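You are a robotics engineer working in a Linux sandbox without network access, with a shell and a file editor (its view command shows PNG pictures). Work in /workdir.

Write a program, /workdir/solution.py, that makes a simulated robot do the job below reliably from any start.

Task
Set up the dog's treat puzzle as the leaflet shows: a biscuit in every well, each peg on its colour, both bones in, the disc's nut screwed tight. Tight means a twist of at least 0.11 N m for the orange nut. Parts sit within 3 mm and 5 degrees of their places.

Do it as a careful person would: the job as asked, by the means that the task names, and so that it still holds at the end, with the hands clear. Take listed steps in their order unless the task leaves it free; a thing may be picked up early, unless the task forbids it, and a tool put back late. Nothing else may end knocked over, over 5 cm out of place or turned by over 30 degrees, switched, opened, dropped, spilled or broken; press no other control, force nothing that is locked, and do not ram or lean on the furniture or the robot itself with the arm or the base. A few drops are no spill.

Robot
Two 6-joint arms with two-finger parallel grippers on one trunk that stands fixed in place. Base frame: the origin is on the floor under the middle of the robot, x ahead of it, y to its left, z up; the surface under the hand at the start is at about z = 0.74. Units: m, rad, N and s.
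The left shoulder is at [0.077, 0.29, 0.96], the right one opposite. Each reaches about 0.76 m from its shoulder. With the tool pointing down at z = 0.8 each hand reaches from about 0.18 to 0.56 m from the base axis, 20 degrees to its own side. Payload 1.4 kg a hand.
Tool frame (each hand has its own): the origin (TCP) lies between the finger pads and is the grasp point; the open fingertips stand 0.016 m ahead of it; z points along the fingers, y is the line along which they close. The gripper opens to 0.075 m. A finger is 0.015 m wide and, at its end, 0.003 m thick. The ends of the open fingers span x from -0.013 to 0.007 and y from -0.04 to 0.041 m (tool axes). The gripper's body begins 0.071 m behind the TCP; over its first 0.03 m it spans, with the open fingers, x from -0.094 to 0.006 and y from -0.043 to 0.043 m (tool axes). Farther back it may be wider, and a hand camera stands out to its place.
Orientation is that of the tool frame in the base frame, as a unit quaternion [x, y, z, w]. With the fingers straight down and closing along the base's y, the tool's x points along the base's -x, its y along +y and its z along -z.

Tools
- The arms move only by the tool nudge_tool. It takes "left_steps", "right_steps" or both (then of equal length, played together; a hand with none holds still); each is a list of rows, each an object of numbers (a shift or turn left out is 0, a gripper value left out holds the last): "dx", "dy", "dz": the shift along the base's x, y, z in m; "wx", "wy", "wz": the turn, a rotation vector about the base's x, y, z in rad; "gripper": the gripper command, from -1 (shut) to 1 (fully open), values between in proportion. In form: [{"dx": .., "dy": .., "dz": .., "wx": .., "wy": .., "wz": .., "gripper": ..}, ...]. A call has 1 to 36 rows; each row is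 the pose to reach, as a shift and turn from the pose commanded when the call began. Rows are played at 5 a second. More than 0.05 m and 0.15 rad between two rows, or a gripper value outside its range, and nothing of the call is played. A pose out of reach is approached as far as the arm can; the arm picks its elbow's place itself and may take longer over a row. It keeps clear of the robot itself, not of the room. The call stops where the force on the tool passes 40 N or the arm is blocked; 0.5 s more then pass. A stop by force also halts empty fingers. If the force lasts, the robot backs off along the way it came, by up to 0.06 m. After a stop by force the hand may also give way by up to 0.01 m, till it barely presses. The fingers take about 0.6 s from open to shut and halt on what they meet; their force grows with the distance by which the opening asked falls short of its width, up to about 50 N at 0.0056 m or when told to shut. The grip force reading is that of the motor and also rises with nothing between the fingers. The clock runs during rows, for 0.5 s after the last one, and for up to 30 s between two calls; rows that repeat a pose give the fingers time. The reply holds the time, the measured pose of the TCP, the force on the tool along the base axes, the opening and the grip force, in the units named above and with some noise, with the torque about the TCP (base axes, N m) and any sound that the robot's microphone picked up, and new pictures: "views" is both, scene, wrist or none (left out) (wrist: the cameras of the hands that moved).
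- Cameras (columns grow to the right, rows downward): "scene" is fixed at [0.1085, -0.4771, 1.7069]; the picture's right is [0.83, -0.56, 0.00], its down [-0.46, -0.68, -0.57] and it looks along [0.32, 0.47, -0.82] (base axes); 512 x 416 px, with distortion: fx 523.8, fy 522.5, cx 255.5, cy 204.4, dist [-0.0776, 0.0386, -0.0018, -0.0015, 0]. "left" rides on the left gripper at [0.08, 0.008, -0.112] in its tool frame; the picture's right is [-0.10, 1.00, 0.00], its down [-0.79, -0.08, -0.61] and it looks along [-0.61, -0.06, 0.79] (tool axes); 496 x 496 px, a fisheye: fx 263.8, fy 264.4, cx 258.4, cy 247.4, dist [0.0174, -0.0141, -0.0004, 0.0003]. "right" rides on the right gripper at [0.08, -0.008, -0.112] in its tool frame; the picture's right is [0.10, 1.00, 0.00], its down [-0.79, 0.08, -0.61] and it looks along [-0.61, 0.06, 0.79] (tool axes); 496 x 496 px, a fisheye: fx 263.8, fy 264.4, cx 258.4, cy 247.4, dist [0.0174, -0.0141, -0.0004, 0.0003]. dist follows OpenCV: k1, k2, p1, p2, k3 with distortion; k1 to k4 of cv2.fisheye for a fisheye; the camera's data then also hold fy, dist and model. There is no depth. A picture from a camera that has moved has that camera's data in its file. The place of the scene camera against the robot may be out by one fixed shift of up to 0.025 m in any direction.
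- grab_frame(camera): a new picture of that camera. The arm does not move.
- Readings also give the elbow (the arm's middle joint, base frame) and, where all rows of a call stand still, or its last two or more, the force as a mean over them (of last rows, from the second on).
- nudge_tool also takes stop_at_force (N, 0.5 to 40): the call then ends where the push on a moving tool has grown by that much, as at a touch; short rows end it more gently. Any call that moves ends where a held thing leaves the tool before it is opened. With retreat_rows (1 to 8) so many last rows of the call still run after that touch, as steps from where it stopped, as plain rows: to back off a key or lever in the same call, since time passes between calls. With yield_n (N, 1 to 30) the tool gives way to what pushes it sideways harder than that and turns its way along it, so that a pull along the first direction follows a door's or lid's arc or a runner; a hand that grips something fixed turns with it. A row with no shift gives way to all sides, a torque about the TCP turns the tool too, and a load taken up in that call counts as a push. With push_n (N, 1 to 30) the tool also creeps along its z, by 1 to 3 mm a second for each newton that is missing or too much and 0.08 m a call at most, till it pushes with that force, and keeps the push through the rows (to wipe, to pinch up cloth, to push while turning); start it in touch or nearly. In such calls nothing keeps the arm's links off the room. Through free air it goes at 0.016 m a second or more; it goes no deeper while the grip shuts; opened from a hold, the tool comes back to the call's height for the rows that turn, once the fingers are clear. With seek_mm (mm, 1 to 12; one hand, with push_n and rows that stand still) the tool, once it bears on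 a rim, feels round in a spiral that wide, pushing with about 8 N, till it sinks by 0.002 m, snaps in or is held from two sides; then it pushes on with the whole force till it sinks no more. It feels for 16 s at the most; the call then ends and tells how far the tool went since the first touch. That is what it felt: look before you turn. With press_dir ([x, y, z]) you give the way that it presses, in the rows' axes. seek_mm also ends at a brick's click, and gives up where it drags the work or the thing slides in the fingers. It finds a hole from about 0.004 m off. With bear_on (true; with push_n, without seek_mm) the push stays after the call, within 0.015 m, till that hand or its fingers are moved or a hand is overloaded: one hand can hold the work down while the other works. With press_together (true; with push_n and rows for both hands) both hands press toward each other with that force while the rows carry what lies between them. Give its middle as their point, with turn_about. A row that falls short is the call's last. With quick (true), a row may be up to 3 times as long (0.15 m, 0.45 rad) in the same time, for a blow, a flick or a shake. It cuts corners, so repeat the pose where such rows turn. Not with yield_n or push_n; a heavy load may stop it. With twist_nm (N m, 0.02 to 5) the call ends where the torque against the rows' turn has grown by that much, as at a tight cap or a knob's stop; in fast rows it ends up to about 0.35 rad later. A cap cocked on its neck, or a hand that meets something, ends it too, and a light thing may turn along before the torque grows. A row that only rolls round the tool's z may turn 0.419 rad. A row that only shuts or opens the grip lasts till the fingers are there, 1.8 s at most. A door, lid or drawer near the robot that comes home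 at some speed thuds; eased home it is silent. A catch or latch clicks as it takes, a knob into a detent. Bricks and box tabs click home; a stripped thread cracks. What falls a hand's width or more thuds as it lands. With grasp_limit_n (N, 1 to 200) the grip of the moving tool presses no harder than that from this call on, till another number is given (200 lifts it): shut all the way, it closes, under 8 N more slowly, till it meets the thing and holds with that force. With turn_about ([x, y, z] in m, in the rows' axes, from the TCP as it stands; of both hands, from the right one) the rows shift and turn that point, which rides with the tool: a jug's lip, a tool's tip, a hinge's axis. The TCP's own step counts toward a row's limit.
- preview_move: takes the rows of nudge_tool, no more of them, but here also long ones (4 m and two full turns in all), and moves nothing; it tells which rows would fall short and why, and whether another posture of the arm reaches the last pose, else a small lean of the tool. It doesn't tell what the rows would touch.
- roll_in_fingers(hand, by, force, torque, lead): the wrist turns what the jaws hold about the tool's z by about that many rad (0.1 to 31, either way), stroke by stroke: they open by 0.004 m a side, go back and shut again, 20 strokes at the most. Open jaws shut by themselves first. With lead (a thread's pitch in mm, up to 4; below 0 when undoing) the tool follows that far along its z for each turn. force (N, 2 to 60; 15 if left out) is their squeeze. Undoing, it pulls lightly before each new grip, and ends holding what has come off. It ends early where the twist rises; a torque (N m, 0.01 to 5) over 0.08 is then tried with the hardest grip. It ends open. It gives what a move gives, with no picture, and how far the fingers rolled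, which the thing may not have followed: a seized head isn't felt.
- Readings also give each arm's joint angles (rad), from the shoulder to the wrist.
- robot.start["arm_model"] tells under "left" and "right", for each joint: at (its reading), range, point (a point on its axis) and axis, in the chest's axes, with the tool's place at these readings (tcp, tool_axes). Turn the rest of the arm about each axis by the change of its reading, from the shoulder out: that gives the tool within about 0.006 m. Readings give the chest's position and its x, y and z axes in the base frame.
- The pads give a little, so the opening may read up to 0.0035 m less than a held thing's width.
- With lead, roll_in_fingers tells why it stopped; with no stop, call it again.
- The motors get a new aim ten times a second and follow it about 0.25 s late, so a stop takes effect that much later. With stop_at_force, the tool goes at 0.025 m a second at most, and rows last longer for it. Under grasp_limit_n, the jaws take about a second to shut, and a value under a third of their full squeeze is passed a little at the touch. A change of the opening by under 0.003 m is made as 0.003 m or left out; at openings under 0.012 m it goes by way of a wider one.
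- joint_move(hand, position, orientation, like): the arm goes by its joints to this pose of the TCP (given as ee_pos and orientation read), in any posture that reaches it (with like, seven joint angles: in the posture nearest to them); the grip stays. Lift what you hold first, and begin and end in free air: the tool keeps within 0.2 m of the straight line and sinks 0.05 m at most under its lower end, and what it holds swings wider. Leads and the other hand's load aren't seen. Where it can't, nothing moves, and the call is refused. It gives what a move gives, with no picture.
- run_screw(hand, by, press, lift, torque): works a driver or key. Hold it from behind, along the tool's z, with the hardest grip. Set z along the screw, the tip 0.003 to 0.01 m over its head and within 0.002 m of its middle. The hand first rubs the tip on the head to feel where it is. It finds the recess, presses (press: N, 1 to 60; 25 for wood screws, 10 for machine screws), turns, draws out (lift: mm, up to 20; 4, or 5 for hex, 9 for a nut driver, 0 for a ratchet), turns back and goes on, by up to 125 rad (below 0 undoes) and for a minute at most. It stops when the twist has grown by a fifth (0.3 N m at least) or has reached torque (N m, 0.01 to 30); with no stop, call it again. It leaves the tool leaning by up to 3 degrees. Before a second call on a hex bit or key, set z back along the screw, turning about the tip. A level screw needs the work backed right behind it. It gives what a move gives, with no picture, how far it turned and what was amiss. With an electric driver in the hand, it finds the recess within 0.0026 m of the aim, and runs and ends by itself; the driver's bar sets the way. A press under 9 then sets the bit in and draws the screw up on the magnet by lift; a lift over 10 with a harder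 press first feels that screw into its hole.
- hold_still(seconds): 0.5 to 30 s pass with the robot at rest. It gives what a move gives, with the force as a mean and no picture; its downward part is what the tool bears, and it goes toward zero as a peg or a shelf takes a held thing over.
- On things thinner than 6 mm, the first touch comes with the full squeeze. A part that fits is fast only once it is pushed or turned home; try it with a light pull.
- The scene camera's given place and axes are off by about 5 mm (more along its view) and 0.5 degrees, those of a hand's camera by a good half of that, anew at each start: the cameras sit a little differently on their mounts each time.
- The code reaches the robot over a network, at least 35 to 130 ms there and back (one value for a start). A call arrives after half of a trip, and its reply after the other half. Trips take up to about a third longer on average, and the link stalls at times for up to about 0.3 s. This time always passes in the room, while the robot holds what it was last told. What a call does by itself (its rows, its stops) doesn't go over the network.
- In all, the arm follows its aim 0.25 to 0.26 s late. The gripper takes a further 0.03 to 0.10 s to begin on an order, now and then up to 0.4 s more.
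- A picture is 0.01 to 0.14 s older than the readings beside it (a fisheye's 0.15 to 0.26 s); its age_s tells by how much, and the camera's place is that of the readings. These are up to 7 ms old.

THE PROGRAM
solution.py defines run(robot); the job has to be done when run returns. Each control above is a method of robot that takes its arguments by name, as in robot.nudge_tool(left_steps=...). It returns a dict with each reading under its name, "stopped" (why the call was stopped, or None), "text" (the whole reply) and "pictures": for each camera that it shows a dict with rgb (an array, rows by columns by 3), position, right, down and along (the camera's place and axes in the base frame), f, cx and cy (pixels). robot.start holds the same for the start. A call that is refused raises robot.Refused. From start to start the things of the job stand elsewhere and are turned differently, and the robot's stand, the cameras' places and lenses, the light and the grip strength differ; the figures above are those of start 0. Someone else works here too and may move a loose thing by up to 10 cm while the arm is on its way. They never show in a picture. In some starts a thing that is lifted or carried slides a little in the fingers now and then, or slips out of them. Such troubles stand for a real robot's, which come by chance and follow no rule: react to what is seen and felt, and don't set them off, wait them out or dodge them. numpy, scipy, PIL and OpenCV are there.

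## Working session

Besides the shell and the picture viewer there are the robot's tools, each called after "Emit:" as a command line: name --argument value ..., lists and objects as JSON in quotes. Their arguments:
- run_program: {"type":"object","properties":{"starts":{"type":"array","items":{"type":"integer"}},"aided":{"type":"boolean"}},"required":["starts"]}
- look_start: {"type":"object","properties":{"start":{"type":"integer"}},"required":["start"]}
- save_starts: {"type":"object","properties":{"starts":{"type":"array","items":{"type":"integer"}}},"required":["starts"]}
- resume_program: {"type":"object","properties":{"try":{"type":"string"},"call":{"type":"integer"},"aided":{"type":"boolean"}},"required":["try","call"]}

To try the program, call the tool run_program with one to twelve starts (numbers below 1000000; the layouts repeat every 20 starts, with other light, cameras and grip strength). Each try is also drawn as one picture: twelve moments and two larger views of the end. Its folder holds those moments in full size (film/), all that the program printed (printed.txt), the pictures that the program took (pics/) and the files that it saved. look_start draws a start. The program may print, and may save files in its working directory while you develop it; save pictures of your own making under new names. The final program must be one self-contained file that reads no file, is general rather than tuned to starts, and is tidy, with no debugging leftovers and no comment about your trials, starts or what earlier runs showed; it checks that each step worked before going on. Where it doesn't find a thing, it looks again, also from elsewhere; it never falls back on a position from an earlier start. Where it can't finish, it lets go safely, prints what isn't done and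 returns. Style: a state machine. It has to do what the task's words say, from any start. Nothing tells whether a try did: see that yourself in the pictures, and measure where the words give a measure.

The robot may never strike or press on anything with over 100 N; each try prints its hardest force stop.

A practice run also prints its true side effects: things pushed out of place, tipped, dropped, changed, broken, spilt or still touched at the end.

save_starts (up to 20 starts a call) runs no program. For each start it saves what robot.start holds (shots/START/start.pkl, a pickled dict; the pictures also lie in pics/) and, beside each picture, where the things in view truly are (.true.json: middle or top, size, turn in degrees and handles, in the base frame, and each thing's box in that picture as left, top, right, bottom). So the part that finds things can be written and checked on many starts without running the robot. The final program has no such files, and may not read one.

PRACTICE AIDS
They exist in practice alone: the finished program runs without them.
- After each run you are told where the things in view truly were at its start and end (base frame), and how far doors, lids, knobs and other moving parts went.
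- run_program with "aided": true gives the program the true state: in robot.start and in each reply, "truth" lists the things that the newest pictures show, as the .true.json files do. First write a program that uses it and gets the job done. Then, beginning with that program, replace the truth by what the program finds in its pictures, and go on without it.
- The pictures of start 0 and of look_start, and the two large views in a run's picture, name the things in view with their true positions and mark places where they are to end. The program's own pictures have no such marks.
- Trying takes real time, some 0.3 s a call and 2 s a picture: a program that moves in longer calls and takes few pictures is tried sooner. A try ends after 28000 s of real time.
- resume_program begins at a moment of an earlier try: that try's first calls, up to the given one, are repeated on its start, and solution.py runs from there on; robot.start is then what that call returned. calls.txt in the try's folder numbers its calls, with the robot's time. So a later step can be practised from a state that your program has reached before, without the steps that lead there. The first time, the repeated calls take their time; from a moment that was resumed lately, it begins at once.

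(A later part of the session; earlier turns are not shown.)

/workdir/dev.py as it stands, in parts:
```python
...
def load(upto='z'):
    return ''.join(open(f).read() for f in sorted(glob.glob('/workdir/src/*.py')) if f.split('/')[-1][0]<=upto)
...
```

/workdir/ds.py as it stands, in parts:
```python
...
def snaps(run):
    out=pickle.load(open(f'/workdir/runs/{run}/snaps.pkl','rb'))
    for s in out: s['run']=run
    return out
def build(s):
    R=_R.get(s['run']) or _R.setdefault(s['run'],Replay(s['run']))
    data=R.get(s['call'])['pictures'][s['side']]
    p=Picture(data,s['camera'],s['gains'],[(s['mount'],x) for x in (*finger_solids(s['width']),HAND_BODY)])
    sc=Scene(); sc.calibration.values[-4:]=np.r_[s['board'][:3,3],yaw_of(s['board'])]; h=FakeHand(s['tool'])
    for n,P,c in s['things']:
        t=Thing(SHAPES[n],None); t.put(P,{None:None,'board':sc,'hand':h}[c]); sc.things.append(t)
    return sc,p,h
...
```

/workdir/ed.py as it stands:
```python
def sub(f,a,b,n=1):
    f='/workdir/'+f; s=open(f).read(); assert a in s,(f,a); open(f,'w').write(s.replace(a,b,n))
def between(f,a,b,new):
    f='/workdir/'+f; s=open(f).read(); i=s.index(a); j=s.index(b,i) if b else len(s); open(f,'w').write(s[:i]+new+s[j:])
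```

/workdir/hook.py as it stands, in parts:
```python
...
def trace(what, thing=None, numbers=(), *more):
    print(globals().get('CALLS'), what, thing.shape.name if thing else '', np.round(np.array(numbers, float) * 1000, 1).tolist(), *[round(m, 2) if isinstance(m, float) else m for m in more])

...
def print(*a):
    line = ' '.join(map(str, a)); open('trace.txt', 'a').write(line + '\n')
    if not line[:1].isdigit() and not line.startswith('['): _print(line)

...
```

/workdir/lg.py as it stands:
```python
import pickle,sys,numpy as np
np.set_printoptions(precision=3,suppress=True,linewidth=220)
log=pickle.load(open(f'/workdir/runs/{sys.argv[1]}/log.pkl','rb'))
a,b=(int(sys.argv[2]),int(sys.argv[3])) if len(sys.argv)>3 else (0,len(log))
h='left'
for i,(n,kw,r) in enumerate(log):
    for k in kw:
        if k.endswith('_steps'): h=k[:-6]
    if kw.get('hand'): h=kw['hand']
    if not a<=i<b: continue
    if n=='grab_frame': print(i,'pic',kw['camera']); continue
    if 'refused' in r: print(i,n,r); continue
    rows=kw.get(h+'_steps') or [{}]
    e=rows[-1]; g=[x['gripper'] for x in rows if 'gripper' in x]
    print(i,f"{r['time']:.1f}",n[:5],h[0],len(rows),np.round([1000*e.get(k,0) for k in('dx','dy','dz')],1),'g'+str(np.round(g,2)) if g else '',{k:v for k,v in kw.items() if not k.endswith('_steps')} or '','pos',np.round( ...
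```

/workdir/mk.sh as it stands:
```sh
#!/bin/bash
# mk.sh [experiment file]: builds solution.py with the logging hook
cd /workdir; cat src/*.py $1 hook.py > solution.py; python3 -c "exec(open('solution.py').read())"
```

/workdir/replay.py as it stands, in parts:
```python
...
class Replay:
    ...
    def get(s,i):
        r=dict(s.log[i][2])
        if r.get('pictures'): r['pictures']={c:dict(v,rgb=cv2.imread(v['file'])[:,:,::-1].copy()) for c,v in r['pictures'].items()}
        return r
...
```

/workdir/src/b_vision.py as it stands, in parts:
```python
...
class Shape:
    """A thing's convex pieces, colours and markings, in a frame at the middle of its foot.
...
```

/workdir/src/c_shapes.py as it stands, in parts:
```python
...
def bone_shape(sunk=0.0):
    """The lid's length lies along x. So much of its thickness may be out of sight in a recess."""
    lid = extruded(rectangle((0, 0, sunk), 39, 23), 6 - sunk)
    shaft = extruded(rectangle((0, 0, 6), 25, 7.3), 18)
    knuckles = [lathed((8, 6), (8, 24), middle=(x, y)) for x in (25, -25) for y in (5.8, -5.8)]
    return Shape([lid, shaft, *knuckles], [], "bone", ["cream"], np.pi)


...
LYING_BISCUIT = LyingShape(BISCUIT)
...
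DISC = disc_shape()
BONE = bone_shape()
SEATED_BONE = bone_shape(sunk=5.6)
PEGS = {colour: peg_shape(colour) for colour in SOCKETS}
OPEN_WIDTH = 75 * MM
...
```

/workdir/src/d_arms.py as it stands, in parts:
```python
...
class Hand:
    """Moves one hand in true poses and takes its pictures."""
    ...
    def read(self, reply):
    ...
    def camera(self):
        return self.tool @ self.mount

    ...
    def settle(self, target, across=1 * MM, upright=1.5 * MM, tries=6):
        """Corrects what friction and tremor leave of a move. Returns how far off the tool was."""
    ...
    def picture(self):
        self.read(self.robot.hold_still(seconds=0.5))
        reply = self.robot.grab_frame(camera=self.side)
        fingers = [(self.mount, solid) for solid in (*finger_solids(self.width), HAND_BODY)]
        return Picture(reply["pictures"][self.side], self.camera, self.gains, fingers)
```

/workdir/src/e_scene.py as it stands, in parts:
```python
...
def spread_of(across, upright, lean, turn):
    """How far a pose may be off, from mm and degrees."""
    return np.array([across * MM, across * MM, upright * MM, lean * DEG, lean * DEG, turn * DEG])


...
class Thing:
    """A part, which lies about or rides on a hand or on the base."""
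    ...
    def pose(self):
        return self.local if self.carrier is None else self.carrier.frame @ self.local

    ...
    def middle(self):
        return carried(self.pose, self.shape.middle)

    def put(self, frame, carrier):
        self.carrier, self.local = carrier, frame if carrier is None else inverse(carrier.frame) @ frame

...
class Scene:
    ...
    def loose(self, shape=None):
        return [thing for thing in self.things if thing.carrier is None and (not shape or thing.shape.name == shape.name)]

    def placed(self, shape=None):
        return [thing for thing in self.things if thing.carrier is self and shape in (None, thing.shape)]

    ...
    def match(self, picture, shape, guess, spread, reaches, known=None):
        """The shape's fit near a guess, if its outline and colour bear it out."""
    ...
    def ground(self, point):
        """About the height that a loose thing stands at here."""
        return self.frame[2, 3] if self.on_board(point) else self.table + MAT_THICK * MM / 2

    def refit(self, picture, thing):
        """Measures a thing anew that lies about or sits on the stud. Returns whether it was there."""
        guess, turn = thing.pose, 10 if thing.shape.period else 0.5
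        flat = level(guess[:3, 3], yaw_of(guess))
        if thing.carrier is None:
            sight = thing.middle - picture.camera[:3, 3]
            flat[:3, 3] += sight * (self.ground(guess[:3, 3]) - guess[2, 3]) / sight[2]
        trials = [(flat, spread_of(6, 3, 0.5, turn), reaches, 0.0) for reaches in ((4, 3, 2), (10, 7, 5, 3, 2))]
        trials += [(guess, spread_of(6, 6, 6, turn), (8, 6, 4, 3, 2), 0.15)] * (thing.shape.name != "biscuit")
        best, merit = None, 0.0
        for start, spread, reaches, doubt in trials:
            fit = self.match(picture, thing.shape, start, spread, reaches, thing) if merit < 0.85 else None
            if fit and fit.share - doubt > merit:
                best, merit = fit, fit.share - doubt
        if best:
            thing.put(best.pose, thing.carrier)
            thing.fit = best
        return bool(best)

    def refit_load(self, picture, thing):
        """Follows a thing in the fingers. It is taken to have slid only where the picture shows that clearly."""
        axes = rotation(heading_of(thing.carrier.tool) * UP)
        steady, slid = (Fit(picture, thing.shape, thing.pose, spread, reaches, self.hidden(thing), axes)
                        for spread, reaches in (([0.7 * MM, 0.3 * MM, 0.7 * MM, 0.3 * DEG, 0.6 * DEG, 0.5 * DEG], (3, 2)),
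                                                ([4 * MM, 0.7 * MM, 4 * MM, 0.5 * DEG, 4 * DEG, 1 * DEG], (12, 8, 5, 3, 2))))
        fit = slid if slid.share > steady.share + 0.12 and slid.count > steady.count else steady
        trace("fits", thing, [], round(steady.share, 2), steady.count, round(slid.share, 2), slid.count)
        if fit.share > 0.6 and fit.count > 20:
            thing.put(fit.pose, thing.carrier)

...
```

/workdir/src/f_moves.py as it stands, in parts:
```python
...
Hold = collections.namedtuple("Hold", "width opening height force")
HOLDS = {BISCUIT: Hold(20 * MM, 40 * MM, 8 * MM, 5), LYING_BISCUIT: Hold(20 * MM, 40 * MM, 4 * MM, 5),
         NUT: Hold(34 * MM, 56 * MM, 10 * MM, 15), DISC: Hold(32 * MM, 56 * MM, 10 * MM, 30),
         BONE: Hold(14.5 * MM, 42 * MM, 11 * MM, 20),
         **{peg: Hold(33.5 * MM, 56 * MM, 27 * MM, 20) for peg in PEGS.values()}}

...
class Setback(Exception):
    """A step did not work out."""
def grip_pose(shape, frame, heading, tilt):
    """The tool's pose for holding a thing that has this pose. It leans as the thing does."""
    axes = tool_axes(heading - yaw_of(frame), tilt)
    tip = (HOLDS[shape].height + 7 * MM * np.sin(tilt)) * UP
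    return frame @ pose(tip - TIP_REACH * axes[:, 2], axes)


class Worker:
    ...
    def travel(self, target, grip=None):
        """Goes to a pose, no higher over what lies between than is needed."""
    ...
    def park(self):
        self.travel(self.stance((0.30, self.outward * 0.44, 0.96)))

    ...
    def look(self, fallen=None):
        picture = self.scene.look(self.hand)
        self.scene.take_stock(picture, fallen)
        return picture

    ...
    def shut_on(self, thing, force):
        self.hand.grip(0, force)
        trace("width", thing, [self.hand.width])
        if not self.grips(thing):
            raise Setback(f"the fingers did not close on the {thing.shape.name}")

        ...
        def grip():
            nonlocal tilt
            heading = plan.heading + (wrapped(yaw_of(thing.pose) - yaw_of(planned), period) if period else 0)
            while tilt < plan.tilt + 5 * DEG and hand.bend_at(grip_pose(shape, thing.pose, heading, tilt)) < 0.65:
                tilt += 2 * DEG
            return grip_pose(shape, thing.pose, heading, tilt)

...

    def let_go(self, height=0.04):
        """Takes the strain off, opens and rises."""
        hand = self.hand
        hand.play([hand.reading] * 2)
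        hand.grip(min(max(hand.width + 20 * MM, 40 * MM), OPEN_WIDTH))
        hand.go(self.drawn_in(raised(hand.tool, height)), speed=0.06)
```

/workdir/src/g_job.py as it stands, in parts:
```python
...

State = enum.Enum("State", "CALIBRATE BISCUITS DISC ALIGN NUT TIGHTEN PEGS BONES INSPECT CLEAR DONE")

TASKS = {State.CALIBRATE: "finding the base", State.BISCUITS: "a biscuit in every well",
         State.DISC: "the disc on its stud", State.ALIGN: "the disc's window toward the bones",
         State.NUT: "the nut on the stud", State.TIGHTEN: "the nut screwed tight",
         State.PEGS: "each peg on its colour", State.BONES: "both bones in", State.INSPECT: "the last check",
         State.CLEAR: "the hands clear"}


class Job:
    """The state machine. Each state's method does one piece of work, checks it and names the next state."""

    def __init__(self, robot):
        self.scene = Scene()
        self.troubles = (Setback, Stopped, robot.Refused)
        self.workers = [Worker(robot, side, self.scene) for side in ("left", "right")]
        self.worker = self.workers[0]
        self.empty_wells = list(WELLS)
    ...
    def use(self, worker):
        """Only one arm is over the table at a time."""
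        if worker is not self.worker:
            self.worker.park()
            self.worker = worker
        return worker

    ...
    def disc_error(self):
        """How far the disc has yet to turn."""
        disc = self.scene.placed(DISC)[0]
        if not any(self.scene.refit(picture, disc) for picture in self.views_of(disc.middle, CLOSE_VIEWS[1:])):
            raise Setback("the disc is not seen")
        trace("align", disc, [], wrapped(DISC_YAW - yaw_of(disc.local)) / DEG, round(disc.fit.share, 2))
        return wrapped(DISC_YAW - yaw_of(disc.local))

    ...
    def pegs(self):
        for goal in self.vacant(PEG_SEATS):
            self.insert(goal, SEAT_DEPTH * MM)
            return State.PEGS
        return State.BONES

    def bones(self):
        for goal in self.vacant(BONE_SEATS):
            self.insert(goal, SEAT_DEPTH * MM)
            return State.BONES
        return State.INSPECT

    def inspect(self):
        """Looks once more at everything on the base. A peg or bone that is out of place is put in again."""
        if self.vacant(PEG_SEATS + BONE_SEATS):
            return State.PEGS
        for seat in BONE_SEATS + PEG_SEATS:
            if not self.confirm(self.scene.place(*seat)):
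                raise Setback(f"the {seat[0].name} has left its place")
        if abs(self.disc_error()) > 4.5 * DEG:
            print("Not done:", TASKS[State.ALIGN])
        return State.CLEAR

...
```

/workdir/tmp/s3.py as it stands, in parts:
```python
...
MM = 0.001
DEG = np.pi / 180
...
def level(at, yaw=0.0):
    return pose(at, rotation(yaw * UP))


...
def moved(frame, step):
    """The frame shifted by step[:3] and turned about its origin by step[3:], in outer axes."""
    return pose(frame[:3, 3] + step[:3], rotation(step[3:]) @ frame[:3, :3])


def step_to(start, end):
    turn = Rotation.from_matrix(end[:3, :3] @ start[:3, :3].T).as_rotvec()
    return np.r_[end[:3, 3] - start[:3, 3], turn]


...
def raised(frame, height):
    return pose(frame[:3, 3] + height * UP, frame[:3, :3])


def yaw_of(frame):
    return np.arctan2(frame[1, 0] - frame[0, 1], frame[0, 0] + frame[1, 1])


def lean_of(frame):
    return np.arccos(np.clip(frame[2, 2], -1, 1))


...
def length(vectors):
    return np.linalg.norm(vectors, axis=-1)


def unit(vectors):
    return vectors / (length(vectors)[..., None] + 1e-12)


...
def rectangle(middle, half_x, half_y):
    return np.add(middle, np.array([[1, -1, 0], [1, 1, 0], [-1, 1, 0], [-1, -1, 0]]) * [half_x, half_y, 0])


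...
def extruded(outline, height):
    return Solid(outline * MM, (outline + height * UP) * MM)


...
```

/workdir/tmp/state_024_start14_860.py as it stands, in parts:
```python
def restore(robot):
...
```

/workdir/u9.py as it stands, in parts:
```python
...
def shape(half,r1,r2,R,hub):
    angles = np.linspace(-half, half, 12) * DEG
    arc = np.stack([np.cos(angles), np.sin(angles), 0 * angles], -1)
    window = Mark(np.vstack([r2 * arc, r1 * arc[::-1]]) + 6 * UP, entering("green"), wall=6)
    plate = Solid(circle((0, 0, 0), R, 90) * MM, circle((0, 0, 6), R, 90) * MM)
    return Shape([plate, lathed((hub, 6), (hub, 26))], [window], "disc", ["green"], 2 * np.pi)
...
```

View /workdir/tmp/a.png

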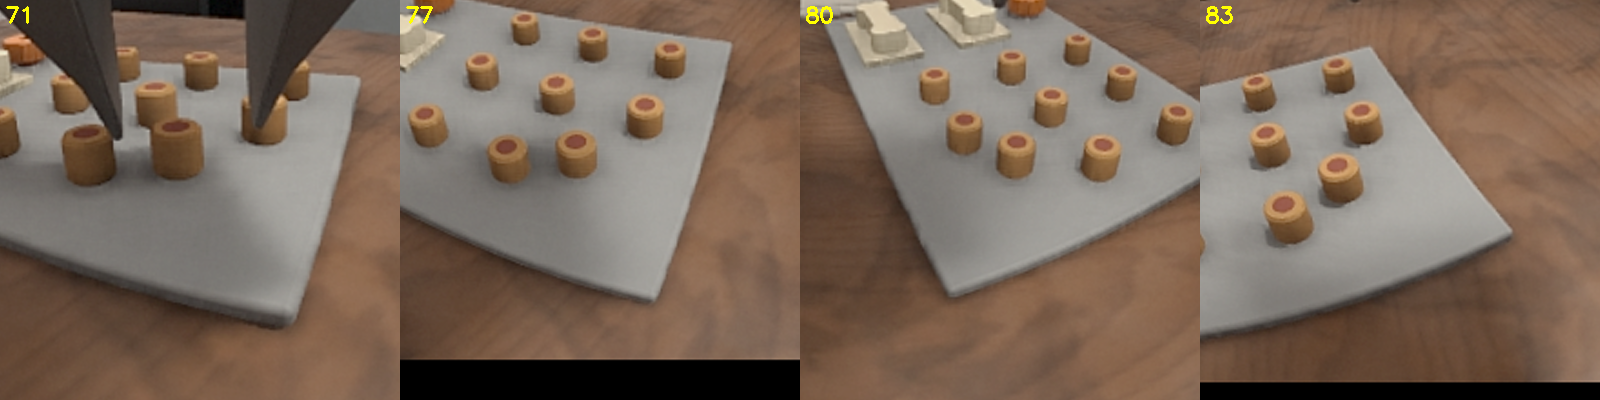

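```bash
cd /workdir && export OMP_NUM_THREADS=1 OPENBLAS_NUM_THREADS=1 && python3 - <<'EOF'
from ed import *
between('src/e_scene.py','    def refit(self, picture, thing):','    def refit_load(', '''    def refit(self, picture, thing):
        """Measures a thing anew that lies about or sits on the stud. Returns whether it was there."""
        guess, turn = thing.pose, 10 if thing.shape.period else 0.5
        flat, sight = level(guess[:3, 3], yaw_of(guess)), thing.middle - picture.camera[:3, 3]
        if thing.carrier is None:
            flat[:3, 3] += sight * (self.ground(guess[:3, 3]) - guess[2, 3]) / sight[2]
        standing, further = spread_of(6, 3, 0.5, turn), np.r_[9 * MM * unit(sight[:2]), 0, 0, 0, 0]
        trials = [(flat, standing, (4, 3, 2), 0.0), (flat, standing, (10, 7, 5, 3, 2), 0.0)]
        if thing.carrier is None:
            trials += [(moved(flat, step), standing, (8, 5, 3, 2), 0.05) for step in (further, -further)]
        if thing.shape.name != "biscuit":
            trials.append((guess, spread_of(6, 6, 6, turn), (8, 6, 4, 3, 2), 0.15))
        best, merit = None, 0.0
        for start, spread, reaches, doubt in trials:
            fit = self.match(picture, thing.shape, start, spread, reaches, thing) if merit < 0.85 else None
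            if fit and fit.share - doubt > merit:
                best, merit = fit, fit.share - doubt
        if best:
            thing.put(best.pose, thing.carrier)
            thing.fit = best
        return bool(best)

''')
sub('src/c_shapes.py','BONE = bone_shape()\n','DISC_RIM = Shape([extruded(rectangle((0, 0, 0), 20, 4.7), 6)], name="disc\'s rim")\nRIM_FRAME = level((65.5 * MM, 0, 0), 90 * DEG)\nBONE = bone_shape()\n')
sub('src/f_moves.py','         BONE: Hold(14.5 * MM, 42 * MM, 11 * MM, 20),\n','         DISC_RIM: Hold(9.4 * MM, 26 * MM, 1 * MM, 10), BONE: Hold(14.5 * MM, 42 * MM, 11 * MM, 20),\n')
sub('src/f_moves.py','    def let_go(self, height=0.04):','''    def turn_by_rim(self, disc, angle):
        """With the nut over its hub, the disc is turned by the strip of rim outside its window."""
        hand, rim = self.hand, Thing(DISC_RIM, disc.pose @ RIM_FRAME)

        def pinch(turn):
            frame = self.scene.frame @ level((0, 0, 0), yaw_of(disc.local) + turn) @ RIM_FRAME
            return grip_pose(DISC_RIM, frame, yaw_of(frame), 22 * DEG)

        self.travel(raised(pinch(0), 45 * MM), grip=HOLDS[DISC_RIM].opening)
        for rise in (self.rise(rim), 0):
            self.scene.look(hand)
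            hand.settle(raised(pinch(0), rise), 1.5 * MM, 1 * MM)
        self.shut_on(rim, HOLDS[DISC_RIM].force)
        step = step_to(pinch(0), pinch(angle))
        hand.settle(moved(hand.tool, step), 0.7 * MM, 3 * MM, tries=8)
        disc.local = level((0, 0, 0), yaw_of(disc.local) + angle)
        self.let_go(opening=HOLDS[DISC_RIM].opening)

    def let_go(self, height=0.04, opening=None):''')
sub('src/f_moves.py','hand.grip(min(max(hand.width + 20 * MM, 40 * MM), OPEN_WIDTH))','hand.grip(opening or np.clip(hand.width + 20 * MM, 40 * MM, OPEN_WIDTH))')
EOF
cat > x5.py <<'EOF'

def run(robot):
    job = restore(robot); sc = job.scene; L, R = job.workers
    disc = sc.placed(DISC)[0]
    def truth():
        return [(t['name'], t.get('turn', t)) for t in TRUTH if 'disc' in t['name'] or 'nut' in t['name'] or 'puzzle' in t['name']]
    for k, (w, off) in enumerate([(R, 0), (R, 6), (R, 0), (L, -6), (L, 0), (L, 0)]):
        job.use(w)
        angle = job.disc_error()
        trace('truth', None, [], truth())
        w.turn_by_rim(disc, angle + off * DEG)
    job.disc_error()
    trace('truth', None, [], truth())
    job.worker.park()
EOF
./mk.sh "tmp/state_024_start14_860.py x5.py"; python3 - <<'EOF'
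import json,glob
f=sorted(glob.glob('/workdir/shots/*/pics/*left*.true.json')+glob.glob('/workdir/shots/*/*.true.json'))[0]
print(f,open(f).read()[:500])
from ds import *
for s in snaps('024_start16'):
    if s['call'] in (785,790,801):
        sc,p,h=build(s)
        for r in s['refits']:
            if r['name']=='bone':
                t=sc.things[r['index']]; t.put(r['guess'],None); print(s['call'],sc.refit(p,t),t.pose[:3,3]*1000,t.fit.share)
EOF
```

```text
/workdir/shots/0/pics/000_left.true.json {"time_s": 0.0, "things": [{"name": "treat puzzle base", "centre": [0.53, 0.085, 0.779], "size": [0.3, 0.22, 0.078], "yaw": -90.0, "tilt": 0, "foot_top_z": [0.74, 0.818], "box": [135, 209, 337, 324]}, {"name": "dog biscuit", "centre": [0.437, -0.2, 0.757], "size": [0.02, 0.02, 0.018], "yaw": -168.0, "tilt": 0, "foot_top_z": [0.748, 0.766], "box": [69, 231, 83, 245]}, {"name": "dog biscuit", "centre": [0.449, -0.255, 0.757], "size": [0.02, 0.02, 0.018], "yaw": -128.0, "tilt": 0, "foot_top_z": [0.
785 True [ 639.591 -141.4    750.017] 0.9333333333333333
785 True [ 656.08  -216.211  749.764] 0.8057142857142857
790 True [ 643.248 -141.243  750.434] 0.7079207920792079
801 True [ 642.091 -140.969  749.485] 0.9548872180451128
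801 True [ 658.219 -216.313  747.037] 0.9838709677419355
```

```bash
cd /workdir && sed -i "s/t.get('turn', t)/t['yaw'], t['centre']/" x5.py && ./mk.sh "tmp/state_024_start14_860.py x5.py"
```

```text
(no output)
```

Emit:
resume_program --try "024_start14" --call 860 --aided true

```text
start 14: the program ran to its end; ended at 1695 s after 123 calls; force stops 0; side effects: none; picture: runs/025_start14/film.png
truly, at the start (base frame, m): treat puzzle base middle [0.53, 0.085, 0.779], turned -90.0 degrees; dog biscuit middle [0.44, -0.19, 0.757], turned -168.0 degrees; dog biscuit middle [0.452, -0.245, 0.757], turned -128.0 degrees; dog biscuit middle [0.463, -0.3, 0.757], turned -88.0 degrees; dog biscuit middle [0.493, -0.182, 0.757], turned -48.0 degrees; dog biscuit middle [0.504, -0.237, 0.757], turned -8.0 degrees; dog biscuit middle [0.516, -0.292, 0.757], turned 32.0 degrees; dog biscuit middle [0.545, -0.174, 0.757], turned 72.0 degrees; dog biscuit middle [0.557, -0.229, 0.757], turned 112.0 degrees; dog biscuit middle [0.568, -0.284, 0.757], turned 152.0 degrees; red peg middle [0.461, 0.397, 0.769], turned -168.0 degrees; yellow peg middle [0.447, 0.461, 0.769], turned -168.0 degrees; blue peg middle [0.474, 0.332, 0.769], turned -168.0 degrees; bone lid middle [0.635, -0.145, 0.76], turned -78.0 degrees; bone lid middle [0.65, -0.219, 0.76], turned -78.0 degrees; green disc middle [0.607, 0.429, 0.761], turned -138.0 degrees
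truly, at the end (base frame, m): treat puzzle base middle [0.53, 0.085, 0.779], turned -90.0 degrees; red peg middle [0.462, 0.194, 0.792], turned 164.0 degrees; yellow peg middle [0.53, 0.194, 0.792], turned 157.0 degrees; blue peg middle [0.599, 0.194, 0.792], turned 177.0 degrees; bone lid middle [0.582, -0.026, 0.783], turned -90.0 degrees; bone lid middle [0.479, -0.025, 0.783], turned -90.0 degrees; green disc middle [0.531, 0.084, 0.79], turned -90.0 degrees; orange nut middle [0.53, 0.085, 0.814], turned -75.0 degrees; grey peg board middle [0.563, 0.419, 0.744], turned -78.0 degrees; grey biscuit board middle [0.565, -0.223, 0.744], turned -78.0 degrees
```

```bash
cd /workdir && cat runs/025_start14/trace.txt | cut -c1-230; python3 lg.py 025_start14 1 24
```

```text
5 align disc [] -2.32 0.83
5 truth  [] [('treat puzzle base', -90.0, [0.53, 0.085, 0.779]), ('green disc', -87.0, [0.53, 0.084, 0.79])]
11 settle  [-0.4, -0.6, 0.0, -0.1, -0.1, 1.6] 3
19 settle  [-0.1, 0.2, 0.3, -0.3, 1.7, 1.5] 5
20 width disc's rim [10.1]
23 settle  [-0.5, -0.4, -0.4, -2.6, 2.2, -1.7] 3
29 align disc [] -1.1 0.85
29 truth  [] [('treat puzzle base', -90.0, [0.53, 0.085, 0.779]), ('green disc', -89.0, [0.53, 0.084, 0.79])]
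36 settle  [0.3, 0.5, 0.8, 2.1, -3.3, 2.7] 4
40 settle  [-1.2, -0.5, 0.1, -2.5, 3.6, 2.1] 2
41 width disc's rim [9.8]
43 settle  [0.2, -0.6, -0.2, 3.4, 1.7, 0.3] 2
49 align disc [] -4.64 0.85
49 truth  [] [('treat puzzle base', -90.0, [0.53, 0.085, 0.779]), ('green disc', -85.0, [0.531, 0.085, 0.79])]
53 settle  [1.2, 0.8, 0.0, -7.2, -2.9, -2.6] 1
56 settle  [-0.6, 0.7, 0.1, -8.0, -0.6, -1.5] 1
57 width disc's rim [9.8]
60 settle  [0.1, 0.1, -0.4, 1.4, 3.8, 7.4] 3
67 align disc [] 0.83 0.88
67 truth  [] [('treat puzzle base', -90.0, [0.53, 0.085, 0.779]), ('green disc', -91.0, [0.531, 0.084, 0.79])]
72 settle  [0.1, 0.0, 1.0, -0.0, 0.3, 1.0] 2
75 settle  [0.4, 0.8, 0.3, 0.6, -1.5, 2.9] 1
76 width disc's rim [9.8]
80 settle  [-0.5, 0.3, 0.3, 1.1, 4.6, 5.0] 4
86 align disc [] 4.88 0.89
86 truth  [] [('treat puzzle base', -90.0, [0.53, 0.085, 0.779]), ('green disc', -95.0, [0.531, 0.084, 0.79])]
92 settle  [0.4, 0.6, 0.3, -0.9, -3.0, 4.9] 3
96 settle  [-0.1, 0.5, -0.9, -1.2, -3.0, 4.9] 2
97 width disc's rim [9.8]
100 settle  [0.0, -0.3, -0.1, -3.9, -2.9, -2.1] 3
106 align disc [] -1.03 0.9
106 truth  [] [('treat puzzle base', -90.0, [0.53, 0.085, 0.779]), ('green disc', -89.0, [0.53, 0.084, 0.79])]
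110 settle  [-1.2, 0.2, 1.0, -0.2, -2.8, -4.6] 1
114 settle  [-0.9, 0.7, 0.4, -0.1, -1.1, -4.5] 2
115 width disc's rim [9.8]
117 settle  [-0.4, -0.4, 0.2, -0.7, 1.6, -8.1] 2
123 align disc [] 0.49 0.89
123 truth  [] [('treat puzzle base', -90.0, [0.53, 0.085, 0.779]), ('green disc', -90.0, [0.531, 0.084, 0.79])]
1 1517.6 nudge l 3 [-0.8  1.   0.4]   pos [293.6 440.2 951.3] F [0.7, 0.1, -1.1] Tz 0.01 w 0.0556 0.0  
2 1523.1 nudge r 23 [230.4 531.3 -43. ]   pos [531.2  86.3 912.3] F [2.5, 3.0, 0.6] Tz -0.03 w 0.0423 0.1  
3 1524.2 hold_ r 1 [0 0 0]  {'seconds': 0.5} pos [531.2  86.2 911.9] F [0.81, 0.43, 0.02] Tz -0.04 w 0.0423 0.0  
4 pic right
5 1527.4 nudge r 11 [ -6.4 -63.3 -70. ] g[-0.31]  pos [522.8  25.3 844.1] F [-3.9, -2.0, -1.0] Tz 0.0 w 0.0276 0.1  
6 1528.5 hold_ r 1 [0 0 0]  {'seconds': 0.5} pos [522.8  25.4 844.3] F [-1.9, -1.59, -0.26] Tz 0.0 w 0.0276 0.0  
7 pic right
8 1530.8 nudge r 7 [  4.   -0.4 -26.3]   pos [527.3  25.3 818.7] F [-2.2, -1.7, -0.3] Tz 0.01 w 0.0276 0.1  
9 1532.0 nudge r 3 [ 0.1 -1.  -0.8]   pos [526.5  23.7 815. ] F [-2.0, -1.4, -0.1] Tz 0.01 w 0.0276 0.1  
10 1533.2 nudge r 3 [ 0.6 -0.   1.5]   pos [527.9  24.3 817.4] F [-0.8, -1.6, 0.8] Tz 0.04 w 0.0276 0.1  
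11 1534.3 hold_ r 1 [0 0 0]  {'seconds': 0.5} pos [527.9  24.3 817.4] F [-1.65, -0.96, -0.43] Tz -0.01 w 0.0276 0.0  
12 pic right
13 1536.3 nudge r 6 [  0.2   0.5 -19. ]   pos [526.3  22.7 798.3] F [1.5, 1.4, 1.6] Tz -0.04 w 0.0276 0.1  
14 1537.6 nudge r 3 [ 0.8  0.8 -0.1]   pos [525.8  23.3 798.3] F [-0.6, 0.4, 1.0] Tz 0.0 w 0.0276 0.0  
15 1538.8 nudge r 3 [0.6 1.3 0.6]   pos [529.7  25.7 799.3] F [-0.6, -0.5, -0.7] Tz -0.03 w 0.0276 0.1  
16 1540.0 nudge r 3 [-1.3 -1.  -0.8]   pos [529.7  26.1 798.7] F [1.0, 1.9, 1.1] Tz 0.01 w 0.0276 0.0  
17 1541.2 nudge r 3 [-1.5 -0.7  0.4]   pos [527.6  24.7 799.6] F [-0.8, -1.0, 0.3] Tz -0.01 w 0.0276 0.0  
18 1542.5 nudge r 3 [-0.3 -0.  -1. ]   pos [527.4  24.3 798.2] F [-1.2, -0.4, 0.9] Tz -0.03 w 0.0276 0.0  
19 1544.5 nudge r 2 [0. 0. 0.] g[-1.] {'grasp_limit_n': 10} pos [527.4  23.9 798.9] F [-3.01, -2.06, 0.12] Tz -0.02 w 0.0101 6.2  
20 1546.1 nudge r 5 [-2.5 -0.6  0.5]   pos [526.   24.9 798.7] F [1.6, 0.5, 0.6] Tz 0.08 w 0.0101 6.2  
21 1547.3 nudge r 3 [-2.1  1.5  0.6]   pos [525.2  25.9 799.4] F [7.3, 5.0, 0.7] Tz 0.06 w 0.0101 6.6  
22 1548.5 nudge r 3 [-1.7  0.9 -0.1]   pos [523.8  26.5 799.4] F [6.4, 5.0, 1.0] Tz 0.07 w 0.0101 6.3  
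23 1549.6 nudge r 2 [5.  0.1 2.3]   pos [524.4  25.1 798.4] F [-7.3, -6.0, -1.0] Tz 0.03 w 0.0101 6.5  
```

```bash
cd /workdir && export OMP_NUM_THREADS=1 OPENBLAS_NUM_THREADS=1 && python3 - <<'EOF'
from ed import *
sub('src/g_job.py','TIGHTEN PEGS BONES INSPECT','TIGHTEN PEGS BONES TRIM INSPECT')
between('src/g_job.py','TASKS = {','class Job','''TASKS = {State.CALIBRATE: "finding the base", State.BISCUITS: "a biscuit in every well",
         State.DISC: "the disc on its stud", State.ALIGN: "the disc's window toward the bones",
         State.NUT: "the nut on the stud", State.TIGHTEN: "the nut screwed tight",
         State.PEGS: "each peg on its colour", State.BONES: "both bones in", State.TRIM: "the disc set straight",
         State.INSPECT: "the last check", State.CLEAR: "the hands clear"}


''')
sub('src/g_job.py','''            return State.BONES
        return State.INSPECT
''','''            return State.BONES
        return State.TRIM

    def trim(self):
        """The disc spins freely under its nut, so the work on the base may have turned it."""
        for _ in range(6):
            angle = self.disc_error()
            if abs(angle) < 2.5 * DEG:
                return State.INSPECT
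            self.worker.turn_by_rim(self.scene.placed(DISC)[0], np.clip(angle, -15 * DEG, 15 * DEG))
        raise Setback("the disc does not turn into place")
''')
sub('src/g_job.py','''        if abs(self.disc_error()) > 4.5 * DEG:
            print("Not done:", TASKS[State.ALIGN])
''','')
sub('src/g_job.py','"""Looks once more at everything on the base. A peg or bone that is out of place is put in again."""','"""Looks once more at the pegs and bones. One that is out of place is put in again."""')
EOF
./mk.sh; for s in 3 5 6; do echo == $s; grep -v -e settle -e state -e fits runs/020_start$s/trace.txt | grep -B5 -A6 Setback | cut -c1-150; done; grep -l -i "leaves\|left the" runs/02*/printed.txt; python3 - <<'EOF'
import pickle,glob,collections
for f in sorted(glob.glob('/workdir/runs/02*/log.pkl')):
    for i,(n,kw,r) in enumerate(pickle.load(open(f,'rb'))):
        s=r.get('stopped') or ''
        if s and 'torque grew' not in s: print(f.split('/')[-2],i,s[:150])
EOF
```

```text
== 3
118 load biscuit [0.9, 0.1, 21.7] 0.26 (0.84, 47)
118 bring biscuit [-1.6, 0.4, -0.6, 2.2, -4.0, 1.7]
120 lower biscuit [-0.1, 0.8, -1.7, 0.5, -1.8, 2.2] 0.01
125 well  [] (-52, -110) 697 58 697 398
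125 plan biscuit [440.9, -200.4, 747.1] left [-53.0, 36.0, 42.0]
Setback at a biscuit in every well: the biscuit is not where it was
134 plan biscuit [432.8, -202.9, 753.9] left [-53.0, 36.0, 42.0]
142 take biscuit [-0.3, 0.1, -5.5, 2.8, 1.8, -2.0] 0.88
146 width biscuit [19.1]
149 load biscuit [3.5, -0.3, 21.4] 1.56 (0.72, 42)
152 load biscuit [2.4, -0.5, 23.0] 0.33 (0.6, 36)
152 bring biscuit [-6.6, 5.0, 4.5, 3.5, 4.5, 10.2]
--
448 sink disc [-0.8, 0.5, -27.0, 8.0, 25.6, 1.7] [-5.38, 2.05, 9.59]
451 load disc [3.7, -0.2, 23.6] 1.33 (0.87, 363)
451 sink disc [-0.8, 0.5, -27.1, 9.3, 21.3, -0.2] [-5.33, 2.4, 9.26]
454 load disc [3.7, -0.2, 23.6] 1.78 (0.88, 364)
454 sink disc [-0.8, 0.6, -27.1, 15.8, 26.8, 2.8] [-5.01, 2.57, 9.13]
Setback at the disc on its stud: the disc does not go in
458 load disc [3.8, -0.2, 23.4] 0.43 (0.91, 381)
458 bring disc [2.4, -1.4, -4.7, 5.3, 5.3, 2.2]
466 plan disc [334.7, 148.8, 745.0] left [-29.0, 16.0, 4.0]
472 take disc [-2.1, 1.6, -3.6, 4.2, 16.2, 2.5] 0.85
475 width disc [30.2]
478 load disc [3.0, -0.1, 25.6] 0.8 (0.87, 357)
--
546 take nut [-2.6, -0.6, -9.2, 1.1, 14.0, -2.7] 0.92
552 take nut [0.5, -0.9, 0.8, 1.5, -2.7, -2.6] 0.86
553 width nut [33.1]
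556 load nut [6.4, 0.2, 24.7] 1.0 (0.84, 64)
559 load nut [6.4, 0.2, 24.7] 0.46 False
Setback at the nut on the stud: the nut has slipped
563 load nut [6.4, 0.2, 24.7] 0.29 False
Setback while setting down: the nut has slipped
568 plan nut [365.7, 2.1, 742.9] left [-44.0, 18.0, 70.0]
576 take nut [-1.0, 1.2, -1.1, 2.8, -6.6, 2.3] 0.9
578 width nut [32.8]
581 load nut [3.3, -0.0, 24.6] 2.56 (0.97, 75)
584 load nut [3.0, 0.0, 24.9] 0.06 (0.92, 70)
584 bring nut [2.1, 4.0, 0.6, 1.1, 0.1, 16.3]
--
743 sits blue peg [0.2, 0.1, -0.0, 5.6, 1.4, -0.0] 0.65
743 plan yellow peg [455.2, 433.8, 750.9] left [19.0, 10.0, -31.0]
751 take yellow peg [-0.5, 0.8, -1.8, 1.2, 5.6, 1.7] 0.86
752 width yellow peg [32.4]
755 load yellow peg [8.6, 0.3, 60.8] 5.48 (0.97, 103)
Setback at each peg on its colour: the yellow peg has slipped
Setback while letting go: stopped in row 1 (left hand): the held thing left the tool; the commanded pose is now the measured one
765 plan yellow peg [454.1, 432.1, 751.5] left [19.0, 10.0, -31.0]
772 take yellow peg [-1.4, 1.4, -0.8, 2.1, 7.6, 4.1] 0.87
775 width yellow peg [32.8]
778 load yellow peg [3.5, -0.1, 38.5] 3.4 (0.93, 100)
781 load yellow peg [3.7, -0.2, 37.3] 1.19 (0.84, 89)
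781 bring yellow peg [1.8, -4.6, 0.8, 16.2, 13.1, -7.0]
--
880 sink bone [-1.8, -0.4, 1.0, -5.5, -6.2, 1.7] [0.21, 0.42, 1.04]
886 sits bone [2.7, 1.4, -2.0, -16.9, -10.4, -7.1] 0.97
889 sits bone [6.3, 3.7, -6.3, -13.0, -21.7, -10.5] 0.95
892 sits bone [3.0, 3.7, -3.8, 32.2, -4.8, 6.8] 0.9
895 sits bone [3.1, 0.8, -2.5, -8.5, 10.3, -0.8] 0.98
Setback at both bones in: the bone is not in its place
900 plan bone [590.4, -25.6, 772.7] right [-0.0, 34.0, -0.0]
908 take bone [-2.9, -1.7, -7.9, -9.0, 14.7, -1.0] 0.98
914 take bone [0.0, -0.3, -0.4, 0.9, 0.3, -1.9] 0.96
915 width bone [13.7]
918 load bone [5.4, 0.1, 25.0] 1.2 (0.96, 157)
921 load bone [5.2, 0.1, 25.3] 0.33 (0.98, 159)
== 5
140 load biscuit [3.1, -0.6, 25.1] 0.7 (0.65, 39)
140 bring biscuit [2.4, -0.2, -0.3, -6.0, -10.6, 3.9]
145 lower biscuit [0.1, 0.2, -0.4, 3.8, 2.3, 1.5] 0.01
150 well  [] (68, 110) 697 47 555 435
150 plan biscuit [459.4, -259.0, 747.5] right [6.0, 10.0, 39.0]
Setback at a biscuit in every well: the biscuit is not where it was
159 plan biscuit [457.0, -250.0, 749.4] right [7.0, 10.0, 37.0]
167 take biscuit [-0.7, -0.3, -1.8, 1.2, -0.1, -1.9] 1.0
168 width biscuit [18.5]
171 load biscuit [2.5, 0.2, 24.1] 1.85 (1.0, 57)
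174 load biscuit [3.1, 0.1, 26.8] 0.73 (0.9, 55)
174 bring biscuit [-1.2, 2.0, 3.4, 8.7, -9.3, 5.4]
--
391 plan disc [613.8, 398.4, 751.8] left [10.0, 18.0, -34.0]
401 take disc [-2.8, 0.3, -10.8, -0.7, 14.2, 4.7] 0.92
406 take disc [0.4, 0.9, 1.5, -1.1, -2.1, 3.8] 0.91
407 width disc [30.4]
410 load disc [2.1, 0.1, 24.1] 1.33 (0.92, 380)
Setback at the disc on its stud: stopped in row 5 (left hand): the held thing left the tool; the commanded pose is now the measured one
416 plan disc [595.8, 391.7, 753.2] left [10.0, 14.0, -34.0]
423 take disc [0.5, 1.4, -1.8, -2.7, -1.9, 5.9] 0.9
427 width disc [30.2]
430 load disc [1.6, -0.1, 23.8] 0.85 (0.9, 367)
433 load disc [1.5, -0.0, 23.7] 0.37 (0.86, 352)
433 bring disc [-0.4, -1.9, 1.8, 4.9, -4.3, -5.6]
--
500 take nut [-0.8, -1.8, -7.8, -2.2, 8.4, -5.2] 0.93
505 take nut [-0.5, -1.7, -1.5, -2.5, 3.9, -1.2] 0.92
508 width nut [33.0]
511 load nut [7.6, 0.1, 23.8] 0.63 (0.9, 65)
514 load nut [7.6, 0.1, 23.8] 0.78 False
Setback at the nut on the stud: the nut has slipped
518 load nut [7.6, 0.1, 23.8] 0.47 False
Setback while setting down: the nut has slipped
523 plan nut [364.2, -4.7, 742.2] left [-45.0, 12.0, 71.0]
530 take nut [-1.1, 1.5, -3.3, 7.8, 6.6, -2.8] 0.9
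532 width nut [33.3]
535 load nut [5.0, 0.1, 26.7] 2.34 (0.93, 76)
538 load nut [5.0, 0.2, 26.9] 0.57 (0.96, 79)
538 bring nut [-1.2, 4.7, -0.6, 9.5, -3.0, 14.1]
--
700 plan blue peg [480.7, 302.6, 749.0] left [0.0, 16.0, -11.0]
706 take blue peg [-0.1, -1.8, -0.6, -3.9, -3.6, -16.8] 0.87
710 width blue peg [33.0]
713 load blue peg [6.7, -0.2, 40.3] 0.66 (0.88, 94)
716 load blue peg [9.5, 0.9, 36.4] 0.94 (0.65, 71)
Setback at each peg on its colour: the blue peg sits awry in the fingers
720 load blue peg [5.9, 0.3, 39.3] 3.74 (0.88, 93)
720 bring blue peg [-3.2, 1.8, 0.6, 45.4, 47.0, -1.2]
727 plan blue peg [366.9, -0.2, 743.9] left [-44.0, 18.0, 33.0]
734 take blue peg [-1.3, 0.4, -2.7, 5.6, -1.0, 5.1] 0.87
737 width blue peg [32.5]
740 load blue peg [7.0, 0.2, 41.2] 1.12 (0.85, 88)
--
787 load yellow peg [7.2, 0.1, 38.5] 2.07 (0.7, 81)
787 bring yellow peg [0.8, -3.3, -3.0, 24.3, 26.7, -2.2]
791 load yellow peg [7.3, 0.3, 37.8] 0.47 (0.66, 77)
791 bring yellow peg [1.2, 0.5, -0.1, 5.9, 5.7, 2.8]
796 load yellow peg [7.3, 0.3, 37.8] 0.57 False
Setback at each peg on its colour: the yellow peg has slipped
800 load yellow peg [3.9, -0.1, 38.8] 5.52 (0.95, 104)
800 bring yellow peg [1.2, -2.1, 1.9, 67.6, 68.6, -1.3]
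807 plan yellow peg [366.5, -2.8, 746.1] left [-45.0, 10.0, 32.0]
814 take yellow peg [0.0, 0.0, -5.2, -4.4, 2.3, 1.0] 0.87
817 width yellow peg [32.5]
820 load yellow peg [2.7, 0.1, 38.9] 6.58 (0.95, 94)
823 load yellow peg [2.7, 0.1, 38.9] 1.49 False
Setback at each peg on its colour: the yellow peg has slipped
827 load yellow peg [2.8, -0.1, 37.4] 1.22 (0.91, 95)
827 bring yellow peg [0.7, -1.4, 0.5, 21.1, -2.8, -2.5]
833 plan yellow peg [365.1, 1.2, 745.6] left [-44.0, 10.0, 32.0]
841 take yellow peg [-1.1, 1.6, -4.3, 7.9, 4.2, 0.2] 0.82
844 width yellow peg [32.5]
847 load yellow peg [4.3, 0.0, 40.1] 6.47 (0.98, 99)
850 load yellow peg [4.3, 0.0, 40.1] 0.42 False
Setback at each peg on its colour: the yellow peg has slipped
854 load yellow peg [4.5, 0.0, 38.7] 1.32 (0.94, 99)
854 bring yellow peg [-0.9, -1.9, -1.8, 19.1, 13.0, -0.7]
860 plan yellow peg [369.4, -3.0, 745.8] left [-44.0, 10.0, 32.0]
866 take yellow peg [-1.5, 0.3, -1.9, -2.8, 4.9, -1.9] 0.82
869 width yellow peg [32.8]
872 load yellow peg [4.1, 0.0, 38.6] 6.68 (0.93, 99)
--
883 load yellow peg [3.5, -0.3, 38.8] 1.53 (0.66, 65)
883 sink yellow peg [-0.9, -0.4, -3.2, -0.4, -26.8, -3.3] [-2.24, 0.62, 2.43]
886 load yellow peg [3.1, -0.5, 39.7] 0.28 (0.65, 69)
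886 sink yellow peg [-1.8, 0.2, -1.8, 0.1, -4.9, 4.3] [1.55, -0.47, 3.51]
889 load yellow peg [3.1, -0.5, 39.7] 0.8 False
Setback at each peg on its colour: the yellow peg has slipped
893 load yellow peg [4.1, 0.0, 37.5] 2.02 (0.94, 103)
893 bring yellow peg [3.8, -4.8, -2.3, 11.1, 33.5, -9.1]
900 plan yellow peg [363.1, -2.7, 746.0] left [-45.0, 10.0, 33.0]
908 take yellow peg [-2.8, -0.1, -6.0, 3.2, 5.2, -3.6] 0.84
912 take yellow peg [-0.9, -1.3, -1.1, 3.1, -0.3, -0.8] 0.8
914 width yellow peg [32.5]
== 6
649 sits blue peg [-1.5, 0.6, 0.2, 2.9, 3.3, -0.2] 0.68
649 plan yellow peg [452.9, 434.1, 750.2] left [19.0, 10.0, -31.0]
657 take yellow peg [-0.9, 0.7, 0.2, 5.0, 2.5, -0.2] 0.84
658 width yellow peg [32.3]
661 load yellow peg [3.7, -0.1, 38.8] 3.58 (0.95, 102)
Setback at each peg on its colour: stopped in row 5 (left hand): the held thing left the tool; the commanded pose is now the measured one
667 plan yellow peg [451.0, 421.3, 750.2] left [17.0, 10.0, -30.0]
675 take yellow peg [-0.5, -0.2, -1.9, -4.8, -6.1, 3.5] 0.85
676 width yellow peg [32.6]
679 load yellow peg [4.0, -0.1, 40.1] 4.39 (0.99, 103)
682 load yellow peg [4.2, -0.2, 39.2] 0.41 (0.79, 84)
682 bring yellow peg [0.9, -4.0, -1.5, 6.6, 2.5, -3.5]
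--
727 sink red peg [0.8, -0.8, -2.9, -9.2, 5.0, 4.4] [-2.11, 0.88, 2.85]
730 load red peg [5.6, 1.0, 37.7] 0.88 (0.67, 42)
730 sink red peg [1.3, -0.8, -2.9, -11.6, -10.0, 3.9] [-1.47, 0.55, 3.34]
733 load red peg [6.0, 1.0, 38.1] 2.06 (0.67, 41)
733 sink red peg [1.8, -1.0, -2.4, -20.7, -29.5, 3.8] [-2.7, 1.07, 3.55]
Setback at each peg on its colour: the red peg does not go in
737 load red peg [3.2, 0.1, 39.4] 4.38 (0.97, 103)
737 bring red peg [-3.5, 4.5, -1.9, 61.9, 44.9, 4.3]
745 plan red peg [367.5, -4.4, 744.8] left [-45.0, 10.0, 30.0]
751 take red peg [-0.9, 1.3, -1.9, -0.9, 0.5, 1.5] 0.84
754 width red peg [32.6]
757 load red peg [5.2, -0.3, 38.8] 4.93 (1.0, 107)
--
815 sink bone [-2.9, 0.4, 0.2, 3.7, 12.2, 5.2] [0.75, 0.3, 0.14]
821 sits bone [2.9, 1.3, -2.1, -15.7, -10.1, -9.2] 0.96
824 sits bone [6.7, 3.6, -6.4, -12.1, -18.2, -12.0] 0.95
827 sits bone [3.2, 3.7, -3.8, 15.9, -8.0, 3.6] 0.92
830 sits bone [2.8, 0.8, -2.2, -6.6, 4.0, -3.2] 0.98
Setback at both bones in: the bone is not in its place
835 plan bone [591.7, -24.4, 771.7] right [-0.0, 34.0, 0.0]
843 take bone [-1.2, -1.3, -7.5, -1.2, 6.1, -1.0] 0.98
847 take bone [0.5, -0.5, -1.6, -0.3, 4.7, -0.4] 0.96
848 width bone [13.4]
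851 load bone [5.4, -0.0, 26.2] 1.95 (0.93, 153)
854 load bone [5.3, 0.0, 26.3] 0.35 (0.96, 158)
runs/020_start3/printed.txt
runs/020_start5/printed.txt
runs/020_start6/printed.txt
020_start3 755 stopped in row 1 (left hand): the held thing left the tool; the commanded pose is now the measured one
020_start5 410 stopped in row 5 (left hand): the held thing left the tool; the commanded pose is now the measured one
020_start6 661 stopped in row 5 (left hand): the held thing left the tool; the commanded pose is now the measured one
023_start11 810 stopped in row 3 (right hand): the force on the tool passed its limit at 40 N (the readings are from after the stop); the commanded pose is now the me
023_start11 811 stopped in row 2 (right hand): the force on the tool passed its limit at 40 N (the readings are from after the stop); the commanded pose is now the me
```

```bash
cd /workdir && cat > x6.py <<'EOF'

CHANCES = {'biscuit': 0.35, 'disc': 0.8, 'nut': 0.6, 'bone': 0.7, 'red peg': 0.7, 'blue peg': 0.7, 'yellow peg': 0.7}
def run(robot):
    job = Job(robot)
    rng = np.random.default_rng(int(1e4 * abs(robot.start['right_ee_pos'][0] + robot.start['left_ft_force'][0] + robot.start['right_ft_force'][1])))
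    state = dict(last=False)
    play = Hand.play
    def dropping(hand, commands, grip=None, **options):
        held = job.worker.held
        far = held and length(step_to(hand.command, commands[-1])[:2]) > 0.05
        if far and not job.retrying and rng.random() < CHANCES[held.shape.name]:
            k = int(rng.uniform(0.15, 0.9) * len(commands))
            rows = [dict(zip(("dx", "dy", "dz", "wx", "wy", "wz"), step_to(hand.command, c).tolist())) for c in commands[:k + 2]]
            rows[k - 1]['gripper'] = float(2 * (hand.width + 0.009) / OPEN_WIDTH - 1)
            hand.read(robot.nudge_tool(**{hand.side + '_steps': rows}))
            hand.command = hand.reading
            trace('DROP', held, held.pose[:3, 3], k, len(commands))
            hand.width = 0.0
            state['last'] = held.shape.name
            return 'the held thing left the tool'
        return play(hand, commands, grip, **options)
    Hand.play = dropping
    recover = job.recover
    def recovering():
        recover()
        name = (state['last'] or job.sought.name).replace('bone', 'bone lid')
        trace('truth', None, [], [(np.round(np.array(t['centre']) * 1000).astype(int).tolist(), t['tilt']) for t in TRUTH if name in t['name'] and (t['tilt'] or name != 'biscuit' or t['centre'][1] > -0.15)])
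        trace('known', None, [], [(np.round(t.middle * 1000).astype(int).tolist(), round(lean_of(t.pose) / DEG) + 90 * (t.shape is LYING_BISCUIT)) for t in job.scene.loose(job.sought) if name != 'biscuit' or t.middle[1] > -0.15 or t.shape is LYING_BISCUIT], len(job.scene.loose(job.sought)), len(job.empty_wells))
        state['last'] = False
    job.recover = recovering
    job.run()
EOF
./mk.sh x6.py
```

```text
(no output)
```

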